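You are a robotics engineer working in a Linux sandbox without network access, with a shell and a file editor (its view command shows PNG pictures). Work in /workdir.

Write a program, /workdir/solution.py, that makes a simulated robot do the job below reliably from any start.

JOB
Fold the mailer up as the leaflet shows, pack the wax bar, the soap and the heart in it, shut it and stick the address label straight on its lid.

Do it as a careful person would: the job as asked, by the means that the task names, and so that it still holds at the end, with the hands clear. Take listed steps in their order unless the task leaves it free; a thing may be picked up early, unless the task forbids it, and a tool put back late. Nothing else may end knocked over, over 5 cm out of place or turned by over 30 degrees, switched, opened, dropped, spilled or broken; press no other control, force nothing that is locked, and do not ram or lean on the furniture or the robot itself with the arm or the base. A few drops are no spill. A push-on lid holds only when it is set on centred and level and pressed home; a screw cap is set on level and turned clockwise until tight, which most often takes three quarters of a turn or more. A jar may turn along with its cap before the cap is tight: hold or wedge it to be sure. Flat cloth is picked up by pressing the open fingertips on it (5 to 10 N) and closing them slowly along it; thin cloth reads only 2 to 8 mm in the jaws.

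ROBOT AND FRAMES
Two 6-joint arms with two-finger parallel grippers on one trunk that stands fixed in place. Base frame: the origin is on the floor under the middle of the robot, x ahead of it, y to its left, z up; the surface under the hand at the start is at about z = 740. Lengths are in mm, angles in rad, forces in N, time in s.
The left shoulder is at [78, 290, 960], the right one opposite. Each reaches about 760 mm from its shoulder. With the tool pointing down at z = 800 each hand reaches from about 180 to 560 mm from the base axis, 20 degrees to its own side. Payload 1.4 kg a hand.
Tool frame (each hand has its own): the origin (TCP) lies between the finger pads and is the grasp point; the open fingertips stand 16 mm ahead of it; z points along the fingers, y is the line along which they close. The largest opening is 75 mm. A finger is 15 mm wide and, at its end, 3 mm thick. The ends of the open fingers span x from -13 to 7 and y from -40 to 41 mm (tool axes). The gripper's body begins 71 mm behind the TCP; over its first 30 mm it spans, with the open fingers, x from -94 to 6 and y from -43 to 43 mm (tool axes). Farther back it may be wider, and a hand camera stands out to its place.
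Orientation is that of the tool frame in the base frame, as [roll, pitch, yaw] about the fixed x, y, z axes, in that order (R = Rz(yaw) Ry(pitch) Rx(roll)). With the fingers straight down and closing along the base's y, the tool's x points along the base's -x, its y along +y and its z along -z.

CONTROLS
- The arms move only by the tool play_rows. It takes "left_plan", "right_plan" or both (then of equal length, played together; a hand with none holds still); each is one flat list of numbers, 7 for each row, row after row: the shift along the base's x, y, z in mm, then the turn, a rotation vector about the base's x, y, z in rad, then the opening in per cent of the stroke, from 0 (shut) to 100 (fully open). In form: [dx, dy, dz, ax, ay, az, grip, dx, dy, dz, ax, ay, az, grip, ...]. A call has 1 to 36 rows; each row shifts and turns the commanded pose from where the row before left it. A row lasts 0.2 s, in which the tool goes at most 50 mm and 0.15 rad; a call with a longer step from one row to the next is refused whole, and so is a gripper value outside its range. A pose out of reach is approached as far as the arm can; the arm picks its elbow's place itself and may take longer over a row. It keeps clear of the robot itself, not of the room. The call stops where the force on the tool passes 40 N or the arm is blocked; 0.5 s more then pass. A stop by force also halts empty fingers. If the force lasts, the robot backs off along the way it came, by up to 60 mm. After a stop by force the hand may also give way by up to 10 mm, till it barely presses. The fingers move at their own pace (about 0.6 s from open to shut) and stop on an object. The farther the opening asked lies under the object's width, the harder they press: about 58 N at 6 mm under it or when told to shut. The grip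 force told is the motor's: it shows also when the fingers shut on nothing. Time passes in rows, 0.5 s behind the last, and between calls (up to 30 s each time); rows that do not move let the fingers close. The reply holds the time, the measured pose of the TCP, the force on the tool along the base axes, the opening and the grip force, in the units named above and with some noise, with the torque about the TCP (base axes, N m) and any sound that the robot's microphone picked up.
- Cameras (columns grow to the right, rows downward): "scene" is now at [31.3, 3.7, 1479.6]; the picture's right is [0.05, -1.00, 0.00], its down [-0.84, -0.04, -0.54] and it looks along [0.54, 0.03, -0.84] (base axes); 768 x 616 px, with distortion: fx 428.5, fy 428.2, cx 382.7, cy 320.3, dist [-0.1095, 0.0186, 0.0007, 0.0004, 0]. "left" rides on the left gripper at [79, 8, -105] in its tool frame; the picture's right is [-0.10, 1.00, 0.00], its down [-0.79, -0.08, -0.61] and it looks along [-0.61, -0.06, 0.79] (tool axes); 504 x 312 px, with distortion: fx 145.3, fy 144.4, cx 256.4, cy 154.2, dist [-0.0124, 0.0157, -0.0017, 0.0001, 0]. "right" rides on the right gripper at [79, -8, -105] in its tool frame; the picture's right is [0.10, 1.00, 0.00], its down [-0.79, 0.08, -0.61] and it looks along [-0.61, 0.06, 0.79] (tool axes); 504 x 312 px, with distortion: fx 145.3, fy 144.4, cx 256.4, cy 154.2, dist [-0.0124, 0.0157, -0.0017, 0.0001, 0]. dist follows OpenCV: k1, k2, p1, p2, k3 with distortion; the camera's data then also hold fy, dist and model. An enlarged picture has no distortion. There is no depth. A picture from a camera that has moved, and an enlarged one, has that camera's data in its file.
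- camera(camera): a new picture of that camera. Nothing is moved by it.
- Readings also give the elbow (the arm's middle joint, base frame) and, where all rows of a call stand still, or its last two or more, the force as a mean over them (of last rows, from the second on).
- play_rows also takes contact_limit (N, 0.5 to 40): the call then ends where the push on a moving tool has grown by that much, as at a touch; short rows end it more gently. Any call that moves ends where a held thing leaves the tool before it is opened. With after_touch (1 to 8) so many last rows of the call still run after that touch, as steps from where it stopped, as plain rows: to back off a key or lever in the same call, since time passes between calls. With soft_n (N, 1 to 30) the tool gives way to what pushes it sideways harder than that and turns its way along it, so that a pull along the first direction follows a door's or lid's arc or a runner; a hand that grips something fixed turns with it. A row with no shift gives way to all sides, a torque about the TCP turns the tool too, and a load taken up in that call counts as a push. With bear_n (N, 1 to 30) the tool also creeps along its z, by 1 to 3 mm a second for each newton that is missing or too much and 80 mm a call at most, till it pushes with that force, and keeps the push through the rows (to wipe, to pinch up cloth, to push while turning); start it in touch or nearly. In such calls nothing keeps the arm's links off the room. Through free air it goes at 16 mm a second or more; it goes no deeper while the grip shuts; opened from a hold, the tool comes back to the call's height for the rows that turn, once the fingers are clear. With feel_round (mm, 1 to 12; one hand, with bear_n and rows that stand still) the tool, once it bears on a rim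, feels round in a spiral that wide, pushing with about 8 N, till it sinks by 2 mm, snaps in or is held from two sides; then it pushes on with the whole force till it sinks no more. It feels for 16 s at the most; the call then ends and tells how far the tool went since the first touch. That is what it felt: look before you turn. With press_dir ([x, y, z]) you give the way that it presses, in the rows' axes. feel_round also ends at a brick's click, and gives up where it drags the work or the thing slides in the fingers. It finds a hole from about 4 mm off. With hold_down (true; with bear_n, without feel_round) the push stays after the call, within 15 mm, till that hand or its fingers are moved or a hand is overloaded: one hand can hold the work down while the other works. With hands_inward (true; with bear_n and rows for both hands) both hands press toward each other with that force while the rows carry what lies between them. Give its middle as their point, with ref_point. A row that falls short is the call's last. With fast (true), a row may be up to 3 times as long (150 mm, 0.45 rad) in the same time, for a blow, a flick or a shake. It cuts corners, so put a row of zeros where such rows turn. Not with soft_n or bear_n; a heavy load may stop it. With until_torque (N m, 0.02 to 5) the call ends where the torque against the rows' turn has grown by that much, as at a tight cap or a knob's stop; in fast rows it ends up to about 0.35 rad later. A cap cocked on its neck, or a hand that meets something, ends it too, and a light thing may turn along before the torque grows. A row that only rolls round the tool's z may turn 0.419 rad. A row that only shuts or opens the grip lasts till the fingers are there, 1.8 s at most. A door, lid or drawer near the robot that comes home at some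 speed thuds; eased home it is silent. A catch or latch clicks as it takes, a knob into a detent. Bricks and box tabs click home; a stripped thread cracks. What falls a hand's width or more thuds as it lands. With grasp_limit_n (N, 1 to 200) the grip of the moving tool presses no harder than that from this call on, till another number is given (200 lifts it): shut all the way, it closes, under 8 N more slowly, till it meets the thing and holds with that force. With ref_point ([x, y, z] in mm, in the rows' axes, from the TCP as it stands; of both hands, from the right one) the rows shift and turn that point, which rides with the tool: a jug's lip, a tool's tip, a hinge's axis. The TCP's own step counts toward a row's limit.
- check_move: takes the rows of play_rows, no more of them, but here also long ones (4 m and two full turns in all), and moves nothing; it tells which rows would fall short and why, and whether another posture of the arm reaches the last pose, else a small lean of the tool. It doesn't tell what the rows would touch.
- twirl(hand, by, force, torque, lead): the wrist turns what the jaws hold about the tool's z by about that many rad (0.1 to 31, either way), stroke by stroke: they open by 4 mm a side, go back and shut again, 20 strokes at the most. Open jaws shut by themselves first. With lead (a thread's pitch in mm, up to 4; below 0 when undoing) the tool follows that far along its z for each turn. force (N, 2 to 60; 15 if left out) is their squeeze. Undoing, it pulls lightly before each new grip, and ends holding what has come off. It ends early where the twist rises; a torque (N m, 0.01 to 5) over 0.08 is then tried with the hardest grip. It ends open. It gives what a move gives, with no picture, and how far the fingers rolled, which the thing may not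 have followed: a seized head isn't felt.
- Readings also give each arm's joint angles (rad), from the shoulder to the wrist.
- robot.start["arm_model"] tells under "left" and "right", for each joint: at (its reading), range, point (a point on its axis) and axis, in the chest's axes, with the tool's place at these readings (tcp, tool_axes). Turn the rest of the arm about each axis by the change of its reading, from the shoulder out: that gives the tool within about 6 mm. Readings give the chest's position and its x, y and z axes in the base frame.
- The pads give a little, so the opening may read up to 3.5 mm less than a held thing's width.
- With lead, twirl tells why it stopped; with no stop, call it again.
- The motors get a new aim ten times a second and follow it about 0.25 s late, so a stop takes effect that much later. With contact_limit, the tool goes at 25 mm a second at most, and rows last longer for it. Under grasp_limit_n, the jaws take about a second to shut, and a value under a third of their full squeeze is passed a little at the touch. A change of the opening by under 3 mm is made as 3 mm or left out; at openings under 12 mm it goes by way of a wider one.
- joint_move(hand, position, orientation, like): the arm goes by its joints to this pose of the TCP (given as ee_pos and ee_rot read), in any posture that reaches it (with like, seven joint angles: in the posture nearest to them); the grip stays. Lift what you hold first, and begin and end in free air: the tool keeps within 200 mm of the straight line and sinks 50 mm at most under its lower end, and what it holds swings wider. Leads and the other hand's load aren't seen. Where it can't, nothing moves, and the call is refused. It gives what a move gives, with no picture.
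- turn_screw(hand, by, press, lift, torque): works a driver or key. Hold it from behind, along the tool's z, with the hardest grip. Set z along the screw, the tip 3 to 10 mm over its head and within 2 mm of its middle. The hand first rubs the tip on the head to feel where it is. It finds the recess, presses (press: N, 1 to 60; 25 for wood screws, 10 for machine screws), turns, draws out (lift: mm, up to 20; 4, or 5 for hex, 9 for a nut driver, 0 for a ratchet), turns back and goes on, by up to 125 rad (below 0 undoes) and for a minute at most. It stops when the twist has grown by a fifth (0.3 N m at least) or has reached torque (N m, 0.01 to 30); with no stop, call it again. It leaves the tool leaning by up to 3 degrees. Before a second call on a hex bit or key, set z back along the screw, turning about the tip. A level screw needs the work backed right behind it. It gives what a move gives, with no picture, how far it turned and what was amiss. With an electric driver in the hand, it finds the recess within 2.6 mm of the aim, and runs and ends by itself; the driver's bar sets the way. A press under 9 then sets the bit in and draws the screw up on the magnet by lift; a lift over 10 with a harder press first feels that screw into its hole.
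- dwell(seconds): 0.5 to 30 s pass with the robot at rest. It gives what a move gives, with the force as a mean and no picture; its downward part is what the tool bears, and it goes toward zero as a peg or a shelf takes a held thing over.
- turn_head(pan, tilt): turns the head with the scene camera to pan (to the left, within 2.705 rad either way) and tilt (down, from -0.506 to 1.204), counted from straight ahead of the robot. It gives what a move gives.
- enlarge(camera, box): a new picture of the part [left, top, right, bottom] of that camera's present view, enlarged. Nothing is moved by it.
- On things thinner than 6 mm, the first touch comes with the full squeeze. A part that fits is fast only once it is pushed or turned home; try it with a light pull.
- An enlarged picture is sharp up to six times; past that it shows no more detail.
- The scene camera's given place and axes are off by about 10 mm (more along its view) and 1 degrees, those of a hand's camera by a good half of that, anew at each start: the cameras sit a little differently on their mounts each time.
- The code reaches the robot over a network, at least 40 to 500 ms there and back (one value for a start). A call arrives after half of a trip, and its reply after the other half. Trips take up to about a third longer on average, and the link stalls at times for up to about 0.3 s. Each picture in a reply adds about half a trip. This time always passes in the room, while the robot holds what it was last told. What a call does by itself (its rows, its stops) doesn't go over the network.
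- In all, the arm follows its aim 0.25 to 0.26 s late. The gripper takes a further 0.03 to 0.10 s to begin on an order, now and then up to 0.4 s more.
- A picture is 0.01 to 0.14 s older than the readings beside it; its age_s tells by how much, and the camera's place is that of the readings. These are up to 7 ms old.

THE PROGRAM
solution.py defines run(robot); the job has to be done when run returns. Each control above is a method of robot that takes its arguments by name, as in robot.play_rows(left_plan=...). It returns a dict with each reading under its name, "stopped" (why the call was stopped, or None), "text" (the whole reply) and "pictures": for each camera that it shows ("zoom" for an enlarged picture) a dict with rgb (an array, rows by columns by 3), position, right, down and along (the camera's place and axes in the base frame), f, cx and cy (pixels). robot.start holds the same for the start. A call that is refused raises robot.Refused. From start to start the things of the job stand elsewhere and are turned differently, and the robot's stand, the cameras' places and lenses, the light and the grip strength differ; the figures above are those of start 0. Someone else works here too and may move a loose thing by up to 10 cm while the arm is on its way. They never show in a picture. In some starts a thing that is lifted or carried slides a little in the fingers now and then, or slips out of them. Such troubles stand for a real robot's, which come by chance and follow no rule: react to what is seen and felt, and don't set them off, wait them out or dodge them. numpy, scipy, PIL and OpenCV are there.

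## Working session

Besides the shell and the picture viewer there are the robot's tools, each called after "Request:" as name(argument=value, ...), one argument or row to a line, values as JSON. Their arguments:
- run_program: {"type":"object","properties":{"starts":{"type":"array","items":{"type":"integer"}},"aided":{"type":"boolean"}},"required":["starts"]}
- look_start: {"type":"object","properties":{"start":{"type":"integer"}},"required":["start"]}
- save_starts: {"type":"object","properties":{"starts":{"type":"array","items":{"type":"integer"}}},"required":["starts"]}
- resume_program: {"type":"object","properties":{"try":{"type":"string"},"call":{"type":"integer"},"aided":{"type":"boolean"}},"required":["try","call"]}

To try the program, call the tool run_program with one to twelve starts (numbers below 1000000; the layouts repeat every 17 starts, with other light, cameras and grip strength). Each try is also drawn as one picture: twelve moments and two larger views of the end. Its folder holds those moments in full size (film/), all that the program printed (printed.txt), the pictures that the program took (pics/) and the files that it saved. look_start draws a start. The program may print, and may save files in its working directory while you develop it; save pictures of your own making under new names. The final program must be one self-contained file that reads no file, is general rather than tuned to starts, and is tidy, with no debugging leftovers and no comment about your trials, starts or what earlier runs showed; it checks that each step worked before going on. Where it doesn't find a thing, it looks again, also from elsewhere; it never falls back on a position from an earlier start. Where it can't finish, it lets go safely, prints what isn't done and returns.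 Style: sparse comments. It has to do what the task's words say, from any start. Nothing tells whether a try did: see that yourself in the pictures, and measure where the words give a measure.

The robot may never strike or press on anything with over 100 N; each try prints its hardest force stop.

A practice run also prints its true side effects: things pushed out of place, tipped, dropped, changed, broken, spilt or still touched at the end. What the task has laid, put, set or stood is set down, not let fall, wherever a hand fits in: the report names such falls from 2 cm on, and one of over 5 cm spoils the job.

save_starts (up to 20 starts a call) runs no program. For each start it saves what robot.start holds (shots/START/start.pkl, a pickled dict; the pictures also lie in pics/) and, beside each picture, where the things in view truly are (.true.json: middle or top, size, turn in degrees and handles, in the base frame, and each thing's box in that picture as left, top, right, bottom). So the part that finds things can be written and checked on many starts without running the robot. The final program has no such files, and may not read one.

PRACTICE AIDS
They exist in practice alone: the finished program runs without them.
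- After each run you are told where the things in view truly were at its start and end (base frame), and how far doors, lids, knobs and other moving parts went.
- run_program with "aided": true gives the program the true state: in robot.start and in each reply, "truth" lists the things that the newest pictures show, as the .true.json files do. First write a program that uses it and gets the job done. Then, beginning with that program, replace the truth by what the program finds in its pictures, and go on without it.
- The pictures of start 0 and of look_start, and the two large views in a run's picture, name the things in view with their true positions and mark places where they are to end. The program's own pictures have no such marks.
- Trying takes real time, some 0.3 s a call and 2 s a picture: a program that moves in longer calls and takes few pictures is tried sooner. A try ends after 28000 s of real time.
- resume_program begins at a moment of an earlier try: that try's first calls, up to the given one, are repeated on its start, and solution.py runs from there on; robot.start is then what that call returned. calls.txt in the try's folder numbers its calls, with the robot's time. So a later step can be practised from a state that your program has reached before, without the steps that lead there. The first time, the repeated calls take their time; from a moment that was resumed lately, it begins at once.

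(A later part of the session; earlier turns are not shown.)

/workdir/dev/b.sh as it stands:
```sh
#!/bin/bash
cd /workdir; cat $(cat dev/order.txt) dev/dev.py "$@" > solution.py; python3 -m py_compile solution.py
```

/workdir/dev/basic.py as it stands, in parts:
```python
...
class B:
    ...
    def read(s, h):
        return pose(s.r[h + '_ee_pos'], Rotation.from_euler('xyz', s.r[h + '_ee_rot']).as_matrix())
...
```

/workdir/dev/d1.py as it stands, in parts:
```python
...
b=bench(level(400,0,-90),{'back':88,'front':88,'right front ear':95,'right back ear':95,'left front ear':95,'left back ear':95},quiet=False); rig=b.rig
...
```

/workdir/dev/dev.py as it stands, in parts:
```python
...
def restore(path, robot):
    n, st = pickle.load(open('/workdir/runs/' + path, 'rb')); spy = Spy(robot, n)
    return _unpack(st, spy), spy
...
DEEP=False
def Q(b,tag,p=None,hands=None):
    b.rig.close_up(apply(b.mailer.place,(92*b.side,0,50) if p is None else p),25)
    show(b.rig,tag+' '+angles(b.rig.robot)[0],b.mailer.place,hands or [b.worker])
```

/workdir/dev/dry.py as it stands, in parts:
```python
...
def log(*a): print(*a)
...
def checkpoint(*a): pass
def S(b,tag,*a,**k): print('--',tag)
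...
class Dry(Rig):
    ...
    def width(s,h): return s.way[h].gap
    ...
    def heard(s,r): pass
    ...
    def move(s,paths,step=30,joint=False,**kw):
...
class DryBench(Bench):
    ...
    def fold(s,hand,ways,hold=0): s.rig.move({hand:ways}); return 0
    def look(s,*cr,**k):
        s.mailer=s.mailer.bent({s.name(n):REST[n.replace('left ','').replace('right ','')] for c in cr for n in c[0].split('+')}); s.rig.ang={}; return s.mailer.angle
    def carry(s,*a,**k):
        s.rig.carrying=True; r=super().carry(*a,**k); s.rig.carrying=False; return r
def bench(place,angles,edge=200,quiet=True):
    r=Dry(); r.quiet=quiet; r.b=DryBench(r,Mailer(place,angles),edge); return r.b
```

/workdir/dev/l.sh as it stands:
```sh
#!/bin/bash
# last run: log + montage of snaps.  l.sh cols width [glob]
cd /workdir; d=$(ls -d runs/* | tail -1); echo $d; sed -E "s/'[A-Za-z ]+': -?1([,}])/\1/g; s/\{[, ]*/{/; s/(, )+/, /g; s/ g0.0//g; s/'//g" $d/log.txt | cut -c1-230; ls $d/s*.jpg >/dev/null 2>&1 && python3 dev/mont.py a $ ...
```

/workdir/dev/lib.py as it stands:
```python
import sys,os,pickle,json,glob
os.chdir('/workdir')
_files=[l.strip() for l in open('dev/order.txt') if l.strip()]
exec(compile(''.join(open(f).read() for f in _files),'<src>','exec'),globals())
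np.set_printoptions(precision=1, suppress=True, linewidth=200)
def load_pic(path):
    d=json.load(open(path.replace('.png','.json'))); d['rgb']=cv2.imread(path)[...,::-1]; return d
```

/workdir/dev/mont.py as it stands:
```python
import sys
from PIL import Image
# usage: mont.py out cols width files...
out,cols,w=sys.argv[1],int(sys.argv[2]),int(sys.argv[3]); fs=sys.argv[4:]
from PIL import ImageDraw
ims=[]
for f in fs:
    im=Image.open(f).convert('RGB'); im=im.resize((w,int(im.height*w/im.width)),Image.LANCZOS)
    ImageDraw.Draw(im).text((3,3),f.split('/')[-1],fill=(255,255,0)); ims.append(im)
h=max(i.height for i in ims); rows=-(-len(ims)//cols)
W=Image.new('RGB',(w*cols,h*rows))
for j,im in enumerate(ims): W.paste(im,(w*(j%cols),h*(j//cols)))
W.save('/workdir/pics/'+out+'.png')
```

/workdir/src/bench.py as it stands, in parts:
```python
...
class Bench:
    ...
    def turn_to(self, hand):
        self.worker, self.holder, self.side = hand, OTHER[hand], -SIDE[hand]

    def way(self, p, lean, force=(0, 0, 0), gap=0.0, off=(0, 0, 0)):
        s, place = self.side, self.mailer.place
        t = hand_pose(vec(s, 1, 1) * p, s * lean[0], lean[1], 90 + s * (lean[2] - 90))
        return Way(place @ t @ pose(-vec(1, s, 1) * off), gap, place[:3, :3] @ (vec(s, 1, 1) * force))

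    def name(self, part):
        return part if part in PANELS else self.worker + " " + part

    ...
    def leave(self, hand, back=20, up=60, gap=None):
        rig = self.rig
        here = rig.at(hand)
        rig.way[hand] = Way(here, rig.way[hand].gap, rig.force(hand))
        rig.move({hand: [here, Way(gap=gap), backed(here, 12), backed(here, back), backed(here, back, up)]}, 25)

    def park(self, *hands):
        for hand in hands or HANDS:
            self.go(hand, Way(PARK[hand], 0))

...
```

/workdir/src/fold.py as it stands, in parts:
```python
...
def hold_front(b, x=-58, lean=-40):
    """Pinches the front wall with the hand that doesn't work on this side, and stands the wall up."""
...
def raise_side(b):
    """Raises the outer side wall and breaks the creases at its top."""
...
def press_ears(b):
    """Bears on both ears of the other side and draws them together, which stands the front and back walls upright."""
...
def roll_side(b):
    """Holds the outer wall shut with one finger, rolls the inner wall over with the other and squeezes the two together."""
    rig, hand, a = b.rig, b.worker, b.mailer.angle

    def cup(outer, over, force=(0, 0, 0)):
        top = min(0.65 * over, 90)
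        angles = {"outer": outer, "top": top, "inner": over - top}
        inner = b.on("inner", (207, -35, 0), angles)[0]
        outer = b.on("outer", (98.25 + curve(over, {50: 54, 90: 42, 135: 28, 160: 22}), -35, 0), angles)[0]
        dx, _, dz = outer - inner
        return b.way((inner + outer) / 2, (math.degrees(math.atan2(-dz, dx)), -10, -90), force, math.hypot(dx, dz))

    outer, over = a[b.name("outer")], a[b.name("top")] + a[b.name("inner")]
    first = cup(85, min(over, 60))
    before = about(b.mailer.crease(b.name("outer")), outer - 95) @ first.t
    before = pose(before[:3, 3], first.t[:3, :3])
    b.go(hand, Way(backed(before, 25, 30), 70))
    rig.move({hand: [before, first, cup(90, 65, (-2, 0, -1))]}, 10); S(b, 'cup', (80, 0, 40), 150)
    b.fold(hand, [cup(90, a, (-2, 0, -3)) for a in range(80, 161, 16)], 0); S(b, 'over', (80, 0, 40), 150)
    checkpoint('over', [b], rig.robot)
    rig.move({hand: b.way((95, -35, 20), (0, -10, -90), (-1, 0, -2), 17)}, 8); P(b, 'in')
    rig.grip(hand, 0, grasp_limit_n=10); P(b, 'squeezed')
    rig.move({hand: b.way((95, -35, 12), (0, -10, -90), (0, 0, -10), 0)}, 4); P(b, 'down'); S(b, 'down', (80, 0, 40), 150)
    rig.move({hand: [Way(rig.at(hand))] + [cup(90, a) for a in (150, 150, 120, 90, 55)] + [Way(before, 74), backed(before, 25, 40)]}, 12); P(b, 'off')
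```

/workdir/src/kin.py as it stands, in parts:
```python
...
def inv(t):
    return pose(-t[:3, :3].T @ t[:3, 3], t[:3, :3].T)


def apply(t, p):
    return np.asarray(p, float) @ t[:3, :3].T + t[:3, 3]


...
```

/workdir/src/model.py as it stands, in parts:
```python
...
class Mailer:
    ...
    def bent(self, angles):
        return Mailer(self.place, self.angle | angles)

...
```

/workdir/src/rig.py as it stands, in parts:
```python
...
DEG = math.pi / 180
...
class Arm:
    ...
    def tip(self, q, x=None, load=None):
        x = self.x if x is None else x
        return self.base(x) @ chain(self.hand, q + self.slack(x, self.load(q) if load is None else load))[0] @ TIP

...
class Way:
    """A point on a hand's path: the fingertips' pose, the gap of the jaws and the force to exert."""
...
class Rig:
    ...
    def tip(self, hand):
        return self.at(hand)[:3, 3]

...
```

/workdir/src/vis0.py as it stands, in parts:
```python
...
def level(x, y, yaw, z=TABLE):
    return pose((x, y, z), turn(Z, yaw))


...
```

```bash
cd /workdir && python3 - <<'E'
s=open('src/fold.py').read()
i=s.index("    b.fold(hand, [cup(90, a, (-2, 0, -3)) for a in range(80, 161, 16)], 0)")
s=s[:i]+'''    b.fold(hand, [cup(90, a, (-2, 0, -3)) for a in range(80, 129, 16)], 0); Q(b, 'over')
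    rig.move({hand: [astride(44, 26, 12), astride(38, 16), astride(30, 15), astride(24, 15)]}, 4, grasp_limit_n=20); Q(b, 'low')
    for gap in (16, 0, 0):
        rig.move({hand: [astride(gap, 15)] * 3}, 3); Q(b, 'shut')
    rig.move({hand: Way(force=-22 * Z)}); rig.heard(rig.robot.dwell(seconds=3)); Q(b, 'down')
    wall = apply(inv(b.mailer.place), rig.tip(hand))[0] * b.side
    rig.move({hand: [Way(), Way(gap=26), Way(gap=26), b.way((wall, -35, 85), (0, -10, -90), gap=26)]}, 12); Q(b, 'up')
    rig.move({hand: [b.way((wall - 1, -10, z), (8, 0, 0), (0, 0, -f)) for z, f in ((80, 0), (67, 0), (65, 5))]}, 8); Q(b, 'on')
    for f in (10, 18, 26):
        rig.move({hand: Way(force=-f * Z)}); Q(b, 'f%d' % f)
    S(b, 'top', (90 * b.side, 0, 40), 150)
    b.leave(hand); Q(b, 'off')
'''
s=s.replace('''    outer, over = a[b.name("outer")], a[b.name("top")]''','''    def astride(gap, z, lean=0):
        return b.way((98.5 - max(gap, 9) / 2, -35, z), (lean, -10, -90), (-1, 0, 0), gap)

    outer, over = a[b.name("outer")], a[b.name("top")]''').replace("S(b, 'cup', (80, 0, 40), 150)","Q(b, 'cup')")
open('src/fold.py','w').write(s)
E
cat dev/dry.py dev/d1.py; grep -n "SIDE\b" src/kin.py | head -3
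```

```text
exec(open('/workdir/dev/lib.py').read())
def log(*a): print(*a)
def show(*a): pass
def checkpoint(*a): pass
def S(b,tag,*a,**k): print('--',tag)
P=S
REST={'front':79,'back':78,'front ear':98,'back ear':98,'wing':90,'tuck':80,'lid':0,'outer':51,'top':26,'inner':29}
class FakeRobot:
    def __getattr__(s,k): return lambda **kw: {'text':'','stopped':None}
class Dry(Rig):
    quiet=True
    def __init__(s):
        s.robot=FakeRobot(); s.arm={h:Arm(h) for h in HANDS}; s.way={h:Way(PARK[h],0) for h in HANDS}; s.ang={}; s.sounds=''; s.rel=None
    def at(s,h): return s.way[h].t
    def width(s,h): return s.way[h].gap
    def force(s,h): return s.way[h].force
    def heard(s,r): pass
    def settle(s,*a,**k): pass
    def check(s,ways,ang,moving):
        m=s.b.mailer.bent(ang); poses=m.poses(); out={}
        sh={h:Shape(s.arm[h],w.t,w.gap) for h,w in ways.items()}; cmd={}
        for h,w in ways.items():
            q,_=s.arm[h].joints(w.t); cmd[h]=Shape(s.arm[h],s.arm[h].tip(q+s.arm[h].lever(q)@w.force/s.GAIN),w.gap) if w.force.any() else sh[h]
        for h,w in ways.items():
            k=h[0].upper()
            if not s.carrying:
              for n in PANELS:
                d=apply(poses[n],PANELS[n].dots); r=np.min([np.linalg.norm(d-apply(w.t,(0,j*w.gap/2,0)),axis=1) for j in (1,-1)],0); ok=(r>14)&(r<330)
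                if ok.any(): out[k+':'+n]=(sh[h].distance(d[ok])-1.35-np.minimum(8,0.1*r[ok]-1)).min()
            if h in moving:
                bl=sh[h].balls()[:-7]
                out[k+' room']=min(sh[h].room,cmd[h].room+.08)*100-12; out[k+' table']=sh[h].off_table()-8; out[k+' trunk']=cmd[h].off_trunk()-12
                out[k+' feeder']=(np.maximum(bl[:,1]+270,bl[:,2]-820)-bl[:,3]).min()-8; out[k+' leaflet']=(680+0.2*(bl[:,2]-740)-bl[:,0]-bl[:,3]).min()-10
        out['apart']=min(sh[L].apart(sh[R]),cmd[L].apart(cmd[R]))-15
        return out
    carrying=False
    def move(s,paths,step=30,joint=False,**kw):
        paths={h:p if isinstance(p,list) else [p] for h,p in paths.items() if p is not None}
        for i,(here,there) in enumerate(s.legs(paths)):
            a0=s.ang; a1=dict(a0)
            for p in paths.values(): a1|=getattr(p[min(i,len(p)-1)],'angles',{})
            worst={}
            for u in ((.25,.5,.75,1) if joint else (.5,1)):
                ways=dict(s.way)
                for h,w in there.items():
                    t=blend(here[h].t,w.t,u)
                    if joint: qa,qb=(s.arm[h].joints(x.t)[0] for x in (here[h],w)); t=s.arm[h].tip(qa+(qb-qa)*u)
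                    ways[h]=Way(t,w.gap,w.force)
                for k,v in s.check(ways,{n:a0.get(n,s.b.mailer.angle[n])*(1-u)+a*u for n,a in a1.items()},there).items(): worst[k]=min(worst.get(k,99),v)
            s.ang=a1; s.way|=there
            bad=sorted((v,k) for k,v in worst.items() if v<0)
            if bad or not s.quiet:
                print(' '.join(f"{h[0].upper()}{np.round(apply(inv(s.b.mailer.place),w.t[:3,3])).astype(int)} q{np.round(np.degrees(s.arm[h].joints(w.t)[0])).astype(int)}" for h,w in there.items()),'J' if joint else '',', '.join(f'{k} {v:.0f}' for v,k in bad[:5]))
        return True
    def travel(s,paths): return s.move(paths,joint=True)
class DryBench(Bench):
    def push(s,part,angles,*a,**k):
        w=super().push(part,angles,*a,**k); w.angles={s.name(n):v for n,v in angles.items()}; return w
    def fold(s,hand,ways,hold=0): s.rig.move({hand:ways}); return 0
    def look(s,*cr,**k):
        s.mailer=s.mailer.bent({s.name(n):REST[n.replace('left ','').replace('right ','')] for c in cr for n in c[0].split('+')}); s.rig.ang={}; return s.mailer.angle
    def carry(s,*a,**k):
        s.rig.carrying=True; r=super().carry(*a,**k); s.rig.carrying=False; return r
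def bench(place,angles,edge=200,quiet=True):
    r=Dry(); r.quiet=quiet; r.b=DryBench(r,Mailer(place,angles),edge); return r.b
exec(open('/workdir/dev/dry.py').read())
b=bench(level(400,0,-90),{'back':88,'front':88,'right front ear':95,'right back ear':95,'left front ear':95,'left back ear':95},quiet=False); rig=b.rig
b.turn_to(L); b.look(('outer',20,90),('top+inner',0,70)); roll_side(b)
11:SIDE = {L: 1.0, R: -1.0}
68:    s = SIDE[hand]
83:    s = SIDE[hand]
```

```bash
cd /workdir && sed -i 's/^P=S$/P=Q=S/' dev/dry.py && python3 dev/d1.py | tail -32
cat > dev/e21.py <<'E'
def run(robot):
    global DEEP
    (b,),robot=restore('048_start4/cp_S0.pkl',robot); rig=b.rig; DEEP=True
    b.mailer=b.mailer.bent({'left outer':45,'left top':25,'left inner':25})
    b.look(('outer',20,90),('top+inner',0,70))
    press_ears(b); roll_side(b)
    b.leave(R); b.park(); b.mailer=b.mailer.bent({'left outer':90,'left top':90,'left inner':90,'left front ear':90,'left back ear':90}); b.look(('front',70,100),('back',55,100))
    checkpoint('S1',[b],robot); log(rig.sounds)
E
dev/b.sh dev/e21.py
```

```text
L[-94 -35  15] q[ 33  35 108  28  95  33]  L:left inner -22, L:left front ear -8
L[-94 -35  15] q[ 33  35 108  28  95  33]  L:left inner -22, L:left front ear -8
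L[-94 -35  15] q[ 33  35 108  28  95  33]  L:left inner -22, L:left front ear -8
-- shut
L[-94 -35  15] q[ 33  35 108  28  95  33]  L:left inner -22, L:left front ear -8
L[-94 -35  15] q[ 33  35 108  28  95  33]  L:left inner -22, L:left front ear -8
L[-94 -35  15] q[ 33  35 108  28  95  33]  L:left inner -22, L:left front ear -8
-- shut
L[-94 -35  15] q[ 33  35 108  28  95  33]  L:left inner -22, L:left front ear -8
-- down
L[-94 -35  15] q[ 33  35 108  28  95  33]  L:left inner -22, L:left front ear -8
L[-94 -35  15] q[ 33  35 108  28  95  33]  L:left inner -22
L[-94 -35  15] q[ 33  35 108  28  95  33]  L:left inner -22
L[-94 -35  85] q[ 33  27 103  42  95  33]  L:left inner -13
-- up
L[-93 -10  80] q[ 34  32  95  48  83 -55]  L:lid -10, L:tuck -8
L[-93 -10  67] q[ 34  34  96  45  83 -55]  
L[-93 -10  65] q[ 34  34  96  45  83 -55]  
-- on
L[-93 -10  65] q[ 34  34  96  45  83 -55]  
-- f10
L[-93 -10  65] q[ 34  34  96  45  83 -55]  
-- f18
L[-93 -10  65] q[ 34  34  96  45  83 -55]  
-- f26
-- top
L[-93 -10  65] q[ 34  34  96  45  83 -55]  
L[-93 -10  65] q[ 34  34  96  45  83 -55]  
L[-95 -10  77] q[ 34  33  96  47  83 -56]  
L[-96 -10  85] q[ 34  32  95  49  83 -56]  
L[-96 -10 145] q[ 34  28  87  61  83 -56]  
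-- off
```

```bash
cd /workdir && python3 - <<'E'
s=open('src/fold.py').read()
s=s.replace("b.way((wall, -35, 85), (0, -10, -90), gap=26)]}, 12)","b.way((wall, -35, 82), (0, -10, -90), gap=26), b.way((wall, -35, 82), (8, -12, 0))]}, 12)")
s=s.replace("b.way((wall - 1, -10, z), (8, 0, 0), (0, 0, -f)) for z, f in ((80, 0), (67, 0), (65, 5))","b.way((wall - 1, -15, z), (8, 0, 0), (0, 0, -f)) for z, f in ((76, 0), (67, 0), (65, 5))")
open('src/fold.py','w').write(s)
E
python3 dev/d1.py | tail -18 | head -6; dev/b.sh dev/e21.py
```

```text
-- up
L[-93 -15  76] q[ 35  32  97  47  83 -55]  
L[-93 -15  67] q[ 35  33  98  45  83 -55]  
L[-93 -15  65] q[ 35  33  98  44  83 -55]  
-- on
L[-93 -15  65] q[ 35  33  98  44  83 -55]  
```

Request:
resume_program(
  try="runs/048_start4",
  call=283,
  aided=true,
)

```text
start 4: the program ran to its end; ended at 530 s after 54 calls; force stops 0; side effects: none; picture: runs/052_start4/film.png
truly, at the start (base frame, mm): mailer middle [386.0, -65.0, 741.0], turned -15.0 degrees; wax bar middle [228.0, 450.0, 748.0], turned -87.0 degrees; mailer inside top [387.0, -61.0, 743.0], turned -15.0 degrees; soap middle [506.0, 306.0, 748.0], turned 0.0 degrees; heart middle [272.0, 283.0, 748.0], turned 176.0 degrees; address label middle [385.0, -379.0, 815.0], turned -63.0 degrees; mailer front wall middle [364.0, -153.0, 741.0], turned to 0.0 degrees (shut 90.0, open 0.0); mailer left lid wing middle [325.0, 137.0, 741.0], turned to 0.0 degrees (shut 90.0, open 0.0); mailer left front ear middle [247.0, -121.0, 741.0], turned to -0.0 degrees (shut 90.0, open 0.0); mailer left outer wall middle [261.0, -33.0, 741.0], turned to -0.0 degrees (shut 90.0, open 0.0); mailer tuck flap middle [453.0, 191.0, 741.0], turned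 to -0.0 degrees (shut 90.0, open 0.0); mailer left wall top middle [227.0, -24.0, 741.0], turned to 0.0 degrees (shut 90.0, open 0.0); mailer lid middle [431.0, 109.0, 741.0], turned to -0.0 degrees (shut 90.0, open 0.0); mailer back wall middle [409.0, 23.0, 741.0], turned to -0.0 degrees (shut 90.0, open 0.0); mailer left inner wall middle [194.0, -15.0, 741.0], turned to 0.0 degrees (shut 90.0, open 0.0); mailer left back ear middle [291.0, 52.0, 741.0], turned to 0.0 degrees (shut 90.0, open 0.0)
truly, at the end (base frame, mm): mailer middle [412.0, 5.0, 741.0], turned -88.0 degrees; wax bar middle [228.0, 450.0, 748.0], turned -87.0 degrees; mailer inside top [416.0, 5.0, 743.0], turned -88.0 degrees; soap middle [506.0, 306.0, 748.0], turned 0.0 degrees; heart middle [272.0, 283.0, 748.0], turned 176.0 degrees; address label middle [385.0, -379.0, 815.0], turned -63.0 degrees; label feeder middle [422.0, -361.0, 777.0], turned -63.0 degrees; mailer right inner wall middle [420.0, -194.0, 743.0], turned to 0.0 degrees (shut 90.0, open 0.0); mailer left wall top middle [407.0, 142.0, 794.0], turned to 50.6 degrees (shut 90.0, open 0.0); mailer right wall top middle [419.0, -160.0, 742.0], turned to 0.1 degrees (shut 90.0, open 0.0); mailer left inner wall middle [408.0, 113.0, 811.0], turned to 51.0 degrees (shut 90.0, open 0.0); mailer left outer wall middle [407.0, 123.0, 766.0], turned to 51.1 degrees (shut 90.0, open 0.0); mailer left front ear middle [370.0, 98.0, 776.0], turned to 90.2 degrees (shut 90.0, open 0.0); mailer right front ear middle [378.0, -96.0, 776.0], turned to 81.1 degrees (shut 90.0, open 0.0); mailer left lid wing middle [492.0, 118.0, 860.0], turned to 0.0 degrees (shut 90.0, open 0.0); mailer right outer wall middle [418.0, -125.0, 742.0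], turned to 0.8 degrees (shut 90.0, open 0.0)
truly, parts that move: mailer front wall turns from 90 (shut) to 0 (open) degrees: 0 at the start, 0 to 89.5 on the way, 79.9 at the end; mailer left lid wing turns from 90 (shut) to 0 (open) degrees: 0 at the start, 0 to 0 on the way, 0 at the end; mailer left front ear turns from 90 (shut) to 0 (open) degrees: -0 at the start, -0 to 95.2 on the way, 90.2 at the end; mailer left outer wall turns from 90 (shut) to 0 (open) degrees: -0 at the start, -0 to 90.4 on the way, 51.1 at the end; mailer tuck flap turns from 90 (shut) to 0 (open) degrees: -0 at the start, -0 to 0.3 on the way, 0.1 at the end; mailer left wall top turns from 90 (shut) to 0 (open) degrees: 0 at the start, 0 to 96.9 on the way, 50.6 at the end; mailer lid turns from 90 (shut) to 0 (open) degrees: -0 at the start, -1.2 to 0.2 on the way, -1.2 at the end; mailer back wall turns from 90 (shut) to 0 (open) degrees: -0 at the start, -0 to 89.6 on the way, 78.7 at the end
```

```bash
cd /workdir && dev/l.sh 3 520
```

```text
runs/052_start4
look 0.9 [400.2 3.9 -88.8] front=79.5 back=64.7 lid=-0.4 tuck=-0.4 LfrontE=96.1 LbackE=92.6 Louter=50.9 Ltop=31.4 Linner=23.6 RfrontE=95.1 RbackE=92.0 Linner=29 Ltop=26 Louter=51 LfrontE=95 RfrontE=95 @=(411, 6, 741, -88, 0)
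go right 6 0.0
289 ears RbackE=94 back=83 front=84 @=(412, 5, 741, -88, 0) RfrontE=93  L[-449.7 -153.   221.1] e[-0.4 -2.1  1.1] f[ 0.1 -0.  -0.7] R[71.7  1.4 52. ] e[-4.3 -0.6  4. ] f[ 0.   0.3 -6.5] g42.1
293 rest back=79 front=80   L[-449.8 -153.   221.2] e[-0.5 -2.1  1.2] f[ 0.1 -0.  -0.7] R[73.3  2.3 73.3] e[-2.7  0.3  1.3] f[0.2 0.2 0.2] g74.1
297 ears RfrontE=88 RbackE=89 front=89 back=89   L[-449.8 -153.   221.3] e[-0.5 -2.1  1.3] f[ 0.1 -0.  -0.8] R[75.2  1.4 51.7] e[-0.8 -0.6  1.7] f[ -0.7   0.3 -10.5] g43.8
300 cup Ltop=33 Linner=33 Louter=90 LbackE=92 @=(412, 5, 742, -88, 0) L[-77.2 -36.5  70.5] e[ 2.1 -1.5  1.5] f[ 1.2 -0.  -1.2] g55.5
302 fold Ltop=43 Linner=42 @=(412, 5, 741, -88, 0) L[-75.1 -36.8  60.3] e[ 2.1 -1.8 -1.2] f[ 0.5  0.  -1.9] g55.4
304 fold Ltop=52 Linner=48 L[-74.5 -37.1  53.5] e[ 2.  -2.1  0.3] f[ 1.3  0.1 -2.5] g52.4
306 fold Ltop=60 Linner=53 L[-76.3 -37.   46.7] e[ 1.1 -2.   1.9] f[ 2.   0.7 -4.2] g46.8
308 fold Ltop=70 Linner=58 L[-78.2 -36.6  39.3] e[ 1.6 -1.6  2.4] f[ 1.8  0.6 -4.3] g41.1
309 over  L[-78.2 -36.6  39.3] e[ 1.6 -1.6  2.4] f[ 1.8  0.6 -4.3] g41.1
311 low LfrontE=92 Linner=64 Ltop=97 L[-87.1 -34.   20.2] e[-0.6  1.   5.2] f[ 1.3  0.  -2.6] g25.2
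313 shut Linner=75 Ltop=89 L[-87.1 -34.4  20.8] e[3.4 0.6 5.8] f[ 0.9  0.5 -3. ] g22.3
315 shut LfrontE=90 Linner=84 Ltop=83 LbackE=90 L[-88.7 -34.4  20.5] e[5.3 0.6 5.5] f[ 0.4  0.5 -2.6] g19.6
317 shut  L[-88.7 -34.5  20.6] e[5.3 0.5 5.6] f[ 0.4  0.5 -2.7] g19.3
320 down Linner=87 Ltop=81 L[-89.4 -36.5  18.1] e[ 4.6 -1.5  3.1] f[ -0.6   0.3 -23.4] g18.6
322 up RfrontE=81 RbackE=83 Linner=52 Ltop=52 Louter=52 @=(412, 5, 742, -88, 0) L[-90.6 -36.4  82.1] e[-1.2 -1.4  0.1] f[ 0.1  0.1 -0.3]
324 on Linner=59 Ltop=60 @=(412, 5, 741, -88, 0) L[-89.  -16.4  67.3] e[-0.6 -1.4  2.3] f[-0.2  0.2 -6. ]
326 f10  L[-88.7 -16.6  66.9] e[-0.3 -1.6  1.9] f[ -0.2   0.1 -10.8]
328 f18 Linner=62 Ltop=57 L[-88.7 -16.9  66.2] e[-0.3 -1.9  1.2] f[ -0.1   0.1 -18.7]
330 f26 Linner=64 L[-89.8 -18.4  64.7] e[-1.4 -3.4 -0.3] f[ -0.2  -0.2 -26.1]
330 top L[-89.8 -18.4  64.7] e[-1.4 -3.4 -0.3] f[ -0.2  -0.2 -26.1] R[76.6  0.8 49.6] e[ 0.6 -1.2 -0.4] f[ -0.6   0.1 -10. ] g43.9
331   snap 1  
333 off Linner=51 Ltop=51 L[-93.5 -19.5 145.1] e[-0.9 -1.3  0.6] f[ 0.1  0.  -0.3]
look 0.55 [402.0 -4.0 -88.3] front=79.4 back=78.8 lid=-0.4 tuck=-0.4 LfrontE=90.0 LbackE=90.0 Louter=90.0 Ltop=90.0 Linner=90.0 RfrontE=95.1 RbackE=92.0 
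CHECKPOINT S1 call 337 t 530.0
```

```bash
cd /workdir && python3 - <<'E'
s=open('src/fold.py').read()
i=s.index("    rig.move({hand: [astride(44, 26, 12)"); j=s.index("    wall = apply(")
s=s[:i]+'''    checkpoint('over', [b], rig.robot)
    latch_side(b)


def latch_side(b):
    rig, hand = b.rig, b.worker

    def astride(gap, z, lean=0):
        return b.way((98.5 + (62 - z) * max(-lean, 0) * DEG - max(gap, 9) / 2, -35, z), (lean, -10, -90), (-1, 0, 0), gap)

    rig.move({hand: [astride(44, 26, 12), astride(40, 12), astride(40, 11, -11), astride(31, 11, -11)]}, 5, grasp_limit_n=25); Q(b, 'low')
    for attempt in range(3):
        rig.move({hand: [astride(22, 11, -9), astride(12, 11.5, -5), astride(0, 12, -1), astride(0, 12, 2), astride(0, 12, 2), astride(0, 12, 0)]}, 2); Q(b, 'shut')
        rig.move({hand: [astride(0, 12)] * 3}); Q(b, 'shut')
        if rig.width(hand) < 11:
            break
    rig.move({hand: Way(force=-22 * Z)}); rig.heard(rig.robot.dwell(seconds=3)); Q(b, 'down')
'''+s[j:]
k=s.index("    def astride(gap, z, lean=0):"); s=s[:k]+s[s.index("    outer, over = a[b.name"):]
open('src/fold.py','w').write(s)
E
sed -n '/^def roll_side/,$p' src/fold.py; python3 dev/d1.py | grep -v "^--" | sed -n 8,22p; dev/b.sh dev/e21.py
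```

```text
def roll_side(b):
    """Holds the outer wall shut with one finger, rolls the inner wall over with the other and squeezes the two together."""
    rig, hand, a = b.rig, b.worker, b.mailer.angle

    def cup(outer, over, force=(0, 0, 0)):
        top = min(0.65 * over, 90)
        angles = {"outer": outer, "top": top, "inner": over - top}
        inner = b.on("inner", (207, -35, 0), angles)[0]
        outer = b.on("outer", (98.25 + curve(over, {50: 54, 90: 42, 135: 28, 160: 22}), -35, 0), angles)[0]
        dx, _, dz = outer - inner
        return b.way((inner + outer) / 2, (math.degrees(math.atan2(-dz, dx)), -10, -90), force, math.hypot(dx, dz))

    outer, over = a[b.name("outer")], a[b.name("top")] + a[b.name("inner")]
    first = cup(85, min(over, 60))
    before = about(b.mailer.crease(b.name("outer")), outer - 95) @ first.t
    before = pose(before[:3, 3], first.t[:3, :3])
    b.go(hand, Way(backed(before, 25, 30), 70))
    rig.move({hand: [before, first, cup(90, 65, (-2, 0, -1))]}, 10); Q(b, 'cup')
    b.fold(hand, [cup(90, a, (-2, 0, -3)) for a in range(80, 129, 16)], 0); Q(b, 'over')
    checkpoint('over', [b], rig.robot)
    latch_side(b)


def latch_side(b):
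    rig, hand = b.rig, b.worker

    def astride(gap, z, lean=0):
        return b.way((98.5 + (62 - z) * max(-lean, 0) * DEG - max(gap, 9) / 2, -35, z), (lean, -10, -90), (-1, 0, 0), gap)

    rig.move({hand: [astride(44, 26, 12), astride(40, 12), astride(40, 11, -11), astride(31, 11, -11)]}, 5, grasp_limit_n=25); Q(b, 'low')
    for attempt in range(3):
        rig.move({hand: [astride(22, 11, -9), astride(12, 11.5, -5), astride(0, 12, -1), astride(0, 12, 2), astride(0, 12, 2), astride(0, 12, 0)]}, 2); Q(b, 'shut')
        rig.move({hand: [astride(0, 12)] * 3}); Q(b, 'shut')
        if rig.width(hand) < 11:
            break
    rig.move({hand: Way(force=-22 * Z)}); rig.heard(rig.robot.dwell(seconds=3)); Q(b, 'down')
    wall = apply(inv(b.mailer.place), rig.tip(hand))[0] * b.side
    rig.move({hand: [Way(), Way(gap=26), Way(gap=26), b.way((wall, -35, 82), (0, -10, -90), gap=26), b.way((wall, -35, 82), (8, -12, 0))]}, 12); Q(b, 'up')
    rig.move({hand: [b.way((wall - 1, -15, z), (8, 0, 0), (0, 0, -f)) for z, f in ((76, 0), (67, 0), (65, 5))]}, 8); Q(b, 'on')
    for f in (10, 18, 26):
        rig.move({hand: Way(force=-f * Z)}); Q(b, 'f%d' % f)
    S(b, 'top', (90 * b.side, 0, 40), 150)
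    b.leave(hand); Q(b, 'off')
L[-80 -35  37] q[ 28  29 115  20  81  30]  L:left inner -21
L[-76 -35  26] q[ 30  31 113  20  85  31]  L:left inner -22
L[-78 -35  12] q[ 35  37 106  29  96  35]  L:left inner -18, L:left front ear -1
L[-88 -35  11] q[ 38  42  98  39 105  38]  L:left inner -6, L:left front ear -1
L[-93 -35  11] q[ 37  41  99  39 105  37]  L:left inner -6, L:left front ear -3
L[-96 -35  11] q[ 36  40 101  36 103  36]  L:left inner -12, L:left front ear -3
L[-97 -35  12] q[ 35  37 105  32 100  34]  L:left inner -20, L:left front ear -3, L:left back ear -0
L[-95 -35  12] q[ 33  36 108  29  96  33]  L:left inner -22, L:left front ear -9
L[-94 -35  12] q[ 32  35 110  26  94  32]  L:left inner -22, L:left front ear -9
L[-94 -35  12] q[ 32  35 110  26  94  32]  L:left inner -22, L:left front ear -9
L[-94 -35  12] q[ 33  35 108  28  95  33]  L:left inner -22, L:left front ear -9
L[-94 -35  12] q[ 33  35 108  28  95  33]  L:left inner -21, L:left front ear -9
L[-94 -35  12] q[ 33  35 108  28  95  33]  L:left inner -21, L:left front ear -9
L[-94 -35  12] q[ 33  35 108  28  95  33]  L:left inner -21, L:left front ear -9
L[-94 -35  12] q[ 33  35 108  28  95  33]  L:left inner -21, L:left front ear -9
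```

Request:
resume_program(
  try="runs/048_start4",
  call=283,
  aided=true,
)

```text
start 4: the program ran to its end; ended at 529 s after 52 calls; force stops 0; side effects: none; picture: runs/053_start4/film.png
truly, at the start (base frame, mm): mailer middle [386.0, -65.0, 741.0], turned -15.0 degrees; wax bar middle [228.0, 450.0, 748.0], turned -87.0 degrees; mailer inside top [387.0, -61.0, 743.0], turned -15.0 degrees; soap middle [506.0, 306.0, 748.0], turned 0.0 degrees; heart middle [272.0, 283.0, 748.0], turned 176.0 degrees; address label middle [385.0, -379.0, 815.0], turned -63.0 degrees; mailer front wall middle [364.0, -153.0, 741.0], turned to 0.0 degrees (shut 90.0, open 0.0); mailer left lid wing middle [325.0, 137.0, 741.0], turned to 0.0 degrees (shut 90.0, open 0.0); mailer left front ear middle [247.0, -121.0, 741.0], turned to -0.0 degrees (shut 90.0, open 0.0); mailer left outer wall middle [261.0, -33.0, 741.0], turned to -0.0 degrees (shut 90.0, open 0.0); mailer tuck flap middle [453.0, 191.0, 741.0], turned to -0.0 degrees (shut 90.0, open 0.0); mailer left wall top middle [227.0, -24.0, 741.0], turned to 0.0 degrees (shut 90.0, open 0.0); mailer lid middle [431.0, 109.0, 741.0], turned to -0.0 degrees (shut 90.0, open 0.0); mailer back wall middle [409.0, 23.0, 741.0], turned to -0.0 degrees (shut 90.0, open 0.0); mailer left inner wall middle [194.0, -15.0, 741.0], turned to 0.0 degrees (shut 90.0, open 0.0); mailer left back ear middle [291.0, 52.0, 741.0], turned to 0.0 degrees (shut 90.0, open 0.0)
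truly, at the end (base frame, mm): mailer middle [411.0, 1.0, 741.0], turned -89.0 degrees; wax bar middle [228.0, 450.0, 748.0], turned -87.0 degrees; mailer inside top [415.0, 1.0, 743.0], turned -89.0 degrees; soap middle [506.0, 306.0, 748.0], turned 0.0 degrees; heart middle [272.0, 283.0, 748.0], turned 176.0 degrees; address label middle [385.0, -379.0, 815.0], turned -63.0 degrees; label feeder middle [422.0, -361.0, 777.0], turned -63.0 degrees; mailer right inner wall middle [416.0, -199.0, 742.0], turned to 0.0 degrees (shut 90.0, open 0.0); mailer right wall top middle [415.0, -164.0, 742.0], turned to 0.1 degrees (shut 90.0, open 0.0); mailer left lid wing middle [468.0, 112.0, 863.0], turned to 0.0 degrees (shut 90.0, open 0.0); mailer right lid wing middle [473.0, -108.0, 863.0], turned to 0.0 degrees (shut 90.0, open 0.0); mailer right front ear middle [379.0, -96.0, 773.0], turned to 87.6 degrees (shut 90.0, open 0.0); mailer left wall top middle [409.0, 96.0, 805.0], turned to 80.8 degrees (shut 90.0, open 0.0); mailer right outer wall middle [414.0, -129.0, 742.0], turned to 0.2 degrees (shut 90.0, open 0.0); mailer left front ear middle [375.0, 95.0, 773.0], turned to 89.6 degrees (shut 90.0, open 0.0); mailer left outer wall middle [408.0, 99.0, 773.0], turned to 89.6 degrees (shut 90.0, open 0.0)
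truly, parts that move: mailer front wall turns from 90 (shut) to 0 (open) degrees: 0 at the start, 0 to 87.7 on the way, 87.7 at the end; mailer left lid wing turns from 90 (shut) to 0 (open) degrees: 0 at the start, 0 to 0 on the way, 0 at the end; mailer left front ear turns from 90 (shut) to 0 (open) degrees: -0 at the start, -0 to 95.2 on the way, 89.6 at the end; mailer left outer wall turns from 90 (shut) to 0 (open) degrees: -0 at the start, -0 to 90.5 on the way, 89.6 at the end; mailer tuck flap turns from 90 (shut) to 0 (open) degrees: -0 at the start, -0.5 to 0.3 on the way, -0.5 at the end; mailer left wall top turns from 90 (shut) to 0 (open) degrees: 0 at the start, 0 to 88.7 on the way, 80.8 at the end; mailer lid turns from 90 (shut) to 0 (open) degrees: -0 at the start, -1.5 to 0.2 on the way, -1.4 at the end; mailer back wall turns from 90 (shut) to 0 (open) degrees: -0 at the start, -0 to 90.5 on the way, 90.4 at the end
```

```bash
cd /workdir && dev/l.sh 3 520
```

```text
runs/053_start4
look 0.78 [400.2 3.9 -88.8] front=79.5 back=64.7 lid=-0.4 tuck=-0.4 LfrontE=96.1 LbackE=92.6 Louter=48.0 Ltop=49.4 Linner=50.0 RfrontE=95.1 RbackE=92.0 Linner=29 Ltop=26 Louter=51 LfrontE=95 RfrontE=95 @=(411, 6, 741, -88, 0)
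go right 6 0.0
289 ears RbackE=96 front=85 back=83 RfrontE=93 RbackE=94 L[-449.6 -153.3  221.1] e[-0.4 -2.1  1.1] f[ 0.1 -0.  -0.7] R[71.4 -2.3 51.8] e[-4.6 -4.3  3.8] f[ 0.1  0.7 -6.9] g42.0
293 rest back=79 front=80   L[-449.7 -153.3  221.2] e[-0.5 -2.1  1.2] f[ 0.1 -0.  -0.7] R[73.5  1.8 72.3] e[-2.5 -0.2  0.3] f[0.5 0.3 0.4] g73.8
297 ears RbackE=86 RfrontE=90 back=90 front=85   L[-449.7 -153.3  221.3] e[-0.5 -2.1  1.3] f[ 0.1 -0.  -0.8] R[74.9  2.3 52.1] e[-1.1  0.3  2.1] f[ -0.4   0.1 -10.5] g43.5
300 cup Ltop=33 Linner=33 Louter=90 LbackE=92 @=(411, 6, 742, -88, 0) L[-78.2 -36.9  70. ] e[ 1.1 -1.9  1. ] f[ 2.3  0.6 -1.5] g55.5
302 fold Ltop=44 Linner=42 @=(411, 6, 741, -88, 0) L[-76.1 -36.8  59.7] e[ 1.1 -1.8 -1.8] f[ 0.9 -0.2 -1.6] g55.5
304 fold Ltop=52 Linner=48 @=(411, 5, 741, -88, 0) L[-74.9 -37.3  52.7] e[ 1.6 -2.3 -0.4] f[ 1.1  0.2 -2.5] g52.5
306 fold Ltop=60 Linner=52 @=(411, 4, 741, -88, 0) L[-75.9 -37.2  47.1] e[ 1.5 -2.2  2.3] f[ 2.   0.5 -4.1] g46.8
308 fold Ltop=71 Linner=56 RbackE=84 @=(411, 3, 741, -89, 0) L[-77.1 -35.7  40.4] e[ 2.7 -0.7  3.5] f[ 1.9  0.8 -4.8] g41.1
309 over  L[-77.1 -35.7  40.4] e[ 2.7 -0.7  3.5] f[ 1.9  0.8 -4.8] g41.1
CHECKPOINT over call 309 t 483.9
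311 low LfrontE=93 Linner=74 RfrontE=88 Ltop=88 LbackE=94 @=(411, 2, 741, -88, 0) L[-86.  -33.1  16. ] e[6.8 1.9 5. ] f[ 0.   0.3 -2.3] g31.2
313 shut LfrontE=90 Linner=109 Ltop=71 LbackE=90 @=(411, 1, 742, -88, 0) L[-90.9 -33.7  16.3] e[3.1 1.3 4.3] f[ 1.1 -0.  -2. ] g8.8
315 shut @=(411, 1, 741, -88, 0) L[-90.8 -33.9  16.2] e[3.2 1.1 4.2] f[ 1.   0.1 -2. ] g8.8
318 down Linner=106 Ltop=75 L[-92.9 -34.4  13.5] e[1.1 0.6 1.5] f[ -0.2  -0.1 -22.7] g8.8
320 up Linner=104 L[-92.2 -36.4  82.5] e[ 0.7 -1.4  0.5] f[ 0.2  0.3 -0.7]
   TEXT 321 the left forearm leant on something, up to 6 N
322 on Ltop=80 Linner=100 L[-87.8 -10.3  67.9] e[4.1 4.7 2.9] f[-0.6 -0.2 -5.8]
   TEXT 323 the left forearm leant on something, up to 7 N
   TEXT 323 heard: click, click
324 f10  L[-87.2 -10.4  67.9] e[4.7 4.6 2.9] f[ -0.5  -0.2 -10.7]
   TEXT 325 the left forearm leant on something, up to 5 N
326 f18  L[-87.3 -10.6  67.4] e[4.6 4.4 2.4] f[ -0.4  -0.2 -18.5]
   TEXT 327 the left forearm leant on something, up to 5 N
328 f26  L[-88.6 -12.2  65.6] e[3.3 2.8 0.6] f[ -0.3  -0.4 -25.8]
328 top L[-88.6 -12.2  65.6] e[3.3 2.8 0.6] f[ -0.3  -0.4 -25.8] R[78.2  4.  48.6] e[ 2.2  2.  -1.4] f[-0.5 -0.4 -9.5] g43.5
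329   snap 1  
   TEXT 330 the left forearm leant on something, up to 5 N
331 off front=87 lid=-2 L[-94.1 -13.9 147.2] e[-2.3 -1.4  1.9] f[ 0.2  0.  -0.8]
look 0.72 [400.3 -1.2 -89.2] front=87.5 back=90.0 lid=-0.4 tuck=-0.4 LfrontE=90.0 LbackE=90.0 Louter=90.0 Ltop=90.0 Linner=90.0 RfrontE=95.1 RbackE=92.0 @=(411, 1, 741, -89, 0)
CHECKPOINT S1 call 335 t 528.5
heard: click, click
```

View /workdir/pics/a.png

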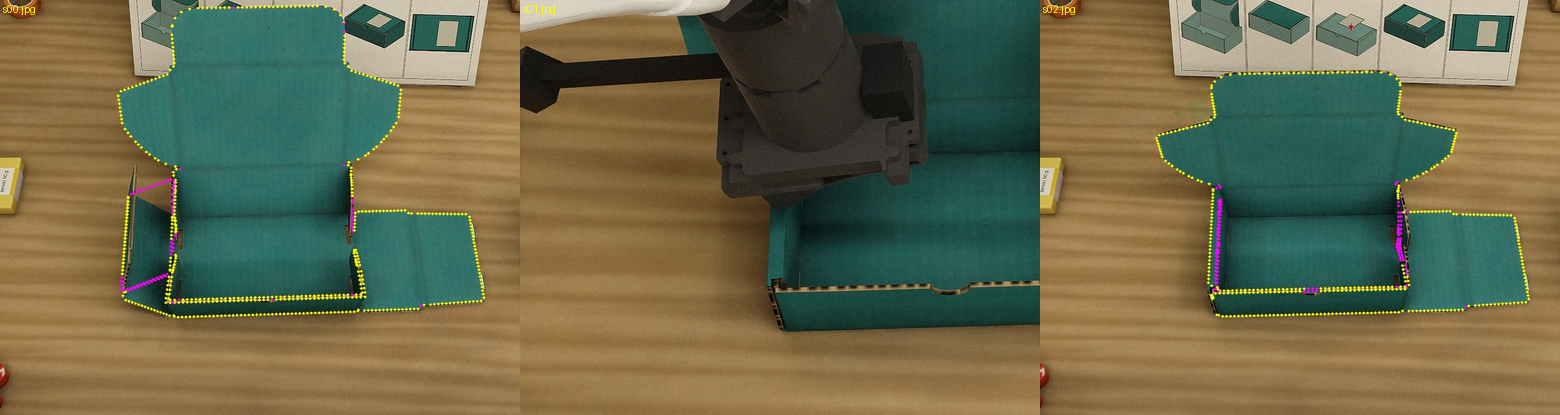

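```bash
cd /workdir && ls runs/053_start4/film; grep -n "^32[0-9]" runs/053_start4/calls.txt | cut -c1-200 | head
```

```text
00_454s.png
01_454s.png
02_478s.png
03_478s.png
04_478s.png
05_478s.png
06_506s.png
07_506s.png
08_506s.png
09_506s.png
10_529s.png
11_529s.png
320:320 505.7 s enlarge
321:321 507.9 s play_rows
322:322 508.1 s enlarge
323:323 509.2 s play_rows
324:324 509.4 s enlarge
325:325 510.8 s play_rows
326:326 510.9 s enlarge
327:327 512.3 s play_rows
328:328 512.5 s enlarge
329:329 512.7 s enlarge
```

```bash
cd /workdir && cat dev/e20.py dev/e18.py
python3 - <<'E'
s=open('/workdir/src/fold.py').read()
s=s.replace("b.way((wall, -35, 82), (8, -12, 0))","b.way((wall, -35, 82), (-4, -14, 0))").replace("b.way((wall - 1, -15, z), (8, 0, 0), (0, 0, -f))","b.way((wall, -20, z), (-4, -14, 0), (0, 0, -f))")
open('/workdir/src/fold.py','w').write(s)
E
cat > dev/d1.py <<'E'
exec(open('/workdir/dev/dry.py').read())
A={'back':90,'front':88,'right front ear':92,'right back ear':92,'left front ear':90,'left back ear':90,'left outer':90,'left top':90,'left inner':90}
b=bench(level(400,0,-90),A,quiet=True); rig=b.rig
b.turn_to(R); hold_front(b,-20); print('carry'); b.carry(L,level(400,135,-90)); raise_side(b); b.park(R); b.look(('outer',20,90),('top+inner',0,70)); roll_side(b)
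E
python3 dev/d1.py | cut -c1-150 | grep -v "^[A-Z].*  R:right \(inner\|front ear\) -[0-9]*\(, R:right \(inner\|front ear\|back ear\|outer\|top\) -[0-9]*\)*$"
```

```text
def run(robot):
    global DEEP
    (b,),robot=restore('045_start4/cp_E1.pkl',robot); rig=b.rig
    b.leave(L,30,40,gap=36); b.park(L); b.look(('front',70,100),('back',55,90))
    b.turn_to(L); hold_front(b); b.rig.move({R:Way(force=-8*Z)}); b.look(('front',70,100))
    fold_ears(b); b.carry(R,level(400,0,-90)); b.leave(R,30,40,gap=36);  b.look(('front',70,100),('back',55,90))
    checkpoint('E2',[b],robot)
    hold_front(b,-20); b.look(('front',70,100)); DEEP=True
    raise_side(b); b.leave(R,30,40,gap=36); b.park(); b.look(('outer',20,90),('top',0,90),('inner',0,90),('front',70,100),('back',55,90))
    checkpoint('S0',[b],robot)
    press_ears(b); roll_side(b)
    checkpoint('S1',[b],robot)
def run(robot):
    global DEEP; DEEP=True
    (b,),robot=restore('044_start4/cp_F.pkl',robot); b.turn_to(R); b.mailer.angle['front']=79.5
    hold_front(b); S(b,'held')
    b.carry(L,level(400,45,-90)); b.rig.move({L:Way(force=-8*Z)}); b.look(('front',70,100),('back',60,90))
    checkpoint('B',[b],robot)
    fold_ears(b)
    checkpoint('E1',[b],robot)
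L[-20 -60  38] q[ 36  25 126   1  59 -47]  L:front -4
L[-20 -61  38] q[ 36  25 127  -1  60 -47]  L:front -5
carry
L[-20 -61  60] q[  9  14 137  16  45 -76]  L:front -3
go right 2 0.0
R[246 -38   8] q[  7  45 118   7  36  12]  R feeder -16
R[212 -38   7] q[ 12  45 119  -1  37  20]  R feeder -16
-- under
L[-20 -61  38] q[ 13  17 137  12  51 -74]  L:front -4
L[-20 -61  38] q[ 13  17 137  12  51 -74]  L:front -4
-- down
R[205 -35  25] q[ 13  43 119   0  36  22]  R:right inner -6, R feeder -4, L:front -4
R[195 -35  54] q[ 15  37 118   5  38  24]  R:right inner -5, L:front -4
R[176 -35  78] q[ 20  32 115  13  46  28]  R:right inner -4, L:front -4
R[152 -35  97] q[ 25  29 110  19  54  32]  L:front -4, R:right inner -1
R[132 -35 102] q[ 30  28 107  22  62  36]  L:front -4, R:right inner -2
R[113 -34 100] q[ 35  29 103  24  70  39]  L:front -4
R[108 -34  94] q[ 37  29 104  22  73  40]  L:front -4
R[ 99 -34  90] q[ 39  31 102  22  76  42]  L:front -4
R[ 90 -34  83] q[40 33 99 24 78 43]  L:front -4
R[ 84 -34  74] q[41 35 97 25 80 43]  L:front -4, R:right wing -0
R[ 81 -34  64] q[42 37 95 26 82 44]  L:front -4, R:right wing -0
R[ 79 -34  54] q[43 40 92 28 84 44]  L:front -4, R:right wing -0
-- up
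R[ 82 -34  67] q[42 37 96 26 81 44]  L:front -4, R:right wing -0
R[107 -34  87] q[ 38  30 103  22  76  41]  L:front -4
R[146 -34  93] q[ 30  27 109  21  66  35]  L:front -4
R[176 -35  76] q[ 21  32 113  16  49  28]  L:front -4, R:right inner -1
R[176 -35 136] q[ 21  24 109  28  49  28]  L:front -4
-- rest
R[ 585 -160  220] q[-39   1 104  75  90  -4] J L:front -4
R[161 -39 106] q[ 22  23 127  -6  47  36] J L:front -4
R[142 -35  61] q[ 25  32 126 -17  49  39]  L:front -4, R:right inner -3
R[ 88 -35  75] q[ 32  34 120 -17  54  46]  R:right inner -9, L:front -4, R:right top -2
R[ 79 -35  69] q[ 36  33 113  -2  63  45]  R:right inner -10, L:front -4
-- cup
R[ 77 -35  62] q[ 39  35 107   7  70  44]  R:right inner -11, L:front -4
R[ 76 -35  53] q[ 41  37 101  16  77  44]  R:right inner -13, L:front -4
R[ 77 -35  45] q[43 40 96 23 82 44]  R:right inner -18, L:front -4
R[ 80 -35  37] q[44 43 91 28 86 45]  R:right inner -21, L:front -4
-- over
R[ 76 -35  26] q[45 46 87 31 89 45]  R:right inner -22, L:front -4
R[ 78 -35  12] q[48 55 72 46 98 48]  R:right inner -18, L:front -4, R:right front ear -1
R[ 88 -35  11] q[ 50  63  56  63 105  51]  R:right inner -6, L:front -4, R:right front ear -1
R[ 93 -35  11] q[ 50  62  58  61 105  50]  R:right inner -6, L:front -4, R:right front ear -3
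-- low
R[ 96 -35  11] q[ 49  59  63  57 104  49]  R:right inner -12, L:front -4, R:right front ear -4
R[ 97 -35  12] q[ 48  55  71  51 101  48]  R:right inner -19, L:front -4, R:right front ear -4
R[ 95 -35  12] q[47 53 76 45 98 47]  R:right inner -21, R:right front ear -7, L:front -4
R[ 94 -35  12] q[47 51 80 41 96 46]  R:right inner -22, R:right front ear -7, L:front -4
R[ 94 -35  12] q[47 51 80 41 96 46]  R:right inner -22, R:right front ear -7, L:front -4
R[ 94 -35  12] q[47 52 77 44 97 47]  R:right inner -22, R:right front ear -7, L:front -4
-- shut
R[ 94 -35  12] q[47 52 77 44 97 47]  R:right inner -22, R:right front ear -6, L:front -4
R[ 94 -35  12] q[47 52 77 44 97 47]  R:right inner -22, R:right front ear -6, L:front -4
R[ 94 -35  12] q[47 52 77 44 97 47]  R:right inner -22, R:right front ear -6, L:front -4
-- shut
R[ 94 -35  12] q[47 52 77 44 97 47]  R:right inner -22, R:right front ear -6, L:front -4
-- down
R[ 94 -35  12] q[47 52 77 44 97 47]  R:right inner -22, R:right front ear -6, L:front -4
R[ 94 -35  12] q[47 52 77 44 97 47]  R:right inner -22, L:front -4
R[ 94 -35  12] q[47 52 77 44 97 47]  R:right inner -22, L:front -4
R[ 94 -35  82] q[47 46 71 56 97 47]  R:right inner -13, L:front -4
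R[ 94 -35  82] q[ 57  50  67  58 104 -34]  apart -26, L:front -4
-- up
R[ 94 -20  76] q[ 55  53  63  59 104 -35]  apart -26, L:front -4
R[ 94 -20  67] q[ 55  54  64  57 104 -35]  apart -26, L:front -4
R[ 94 -20  65] q[ 55  54  64  57 104 -35]  apart -24, L:front -4
-- on
R[ 94 -20  65] q[ 55  54  64  57 104 -35]  apart -23, L:front -4
-- f10
R[ 94 -20  65] q[ 55  54  64  57 104 -35]  apart -23, L:front -4
-- f18
R[ 94 -20  65] q[ 55  54  64  57 104 -35]  apart -23, L:front -4
-- f26
-- top
R[ 94 -20  65] q[ 55  54  64  57 104 -35]  apart -23, L:front -4
R[ 94 -20  65] q[ 55  54  64  57 104 -35]  apart -23, L:front -4
R[ 93 -23  77] q[ 56  53  64  59 104 -35]  apart -26, L:front -4
R[ 93 -25  84] q[ 56  52  63  60 104 -35]  apart -26, L:front -4
R[ 93 -25 144] q[ 56  50  52  72 104 -35]  apart -19, L:front -4
-- off
```

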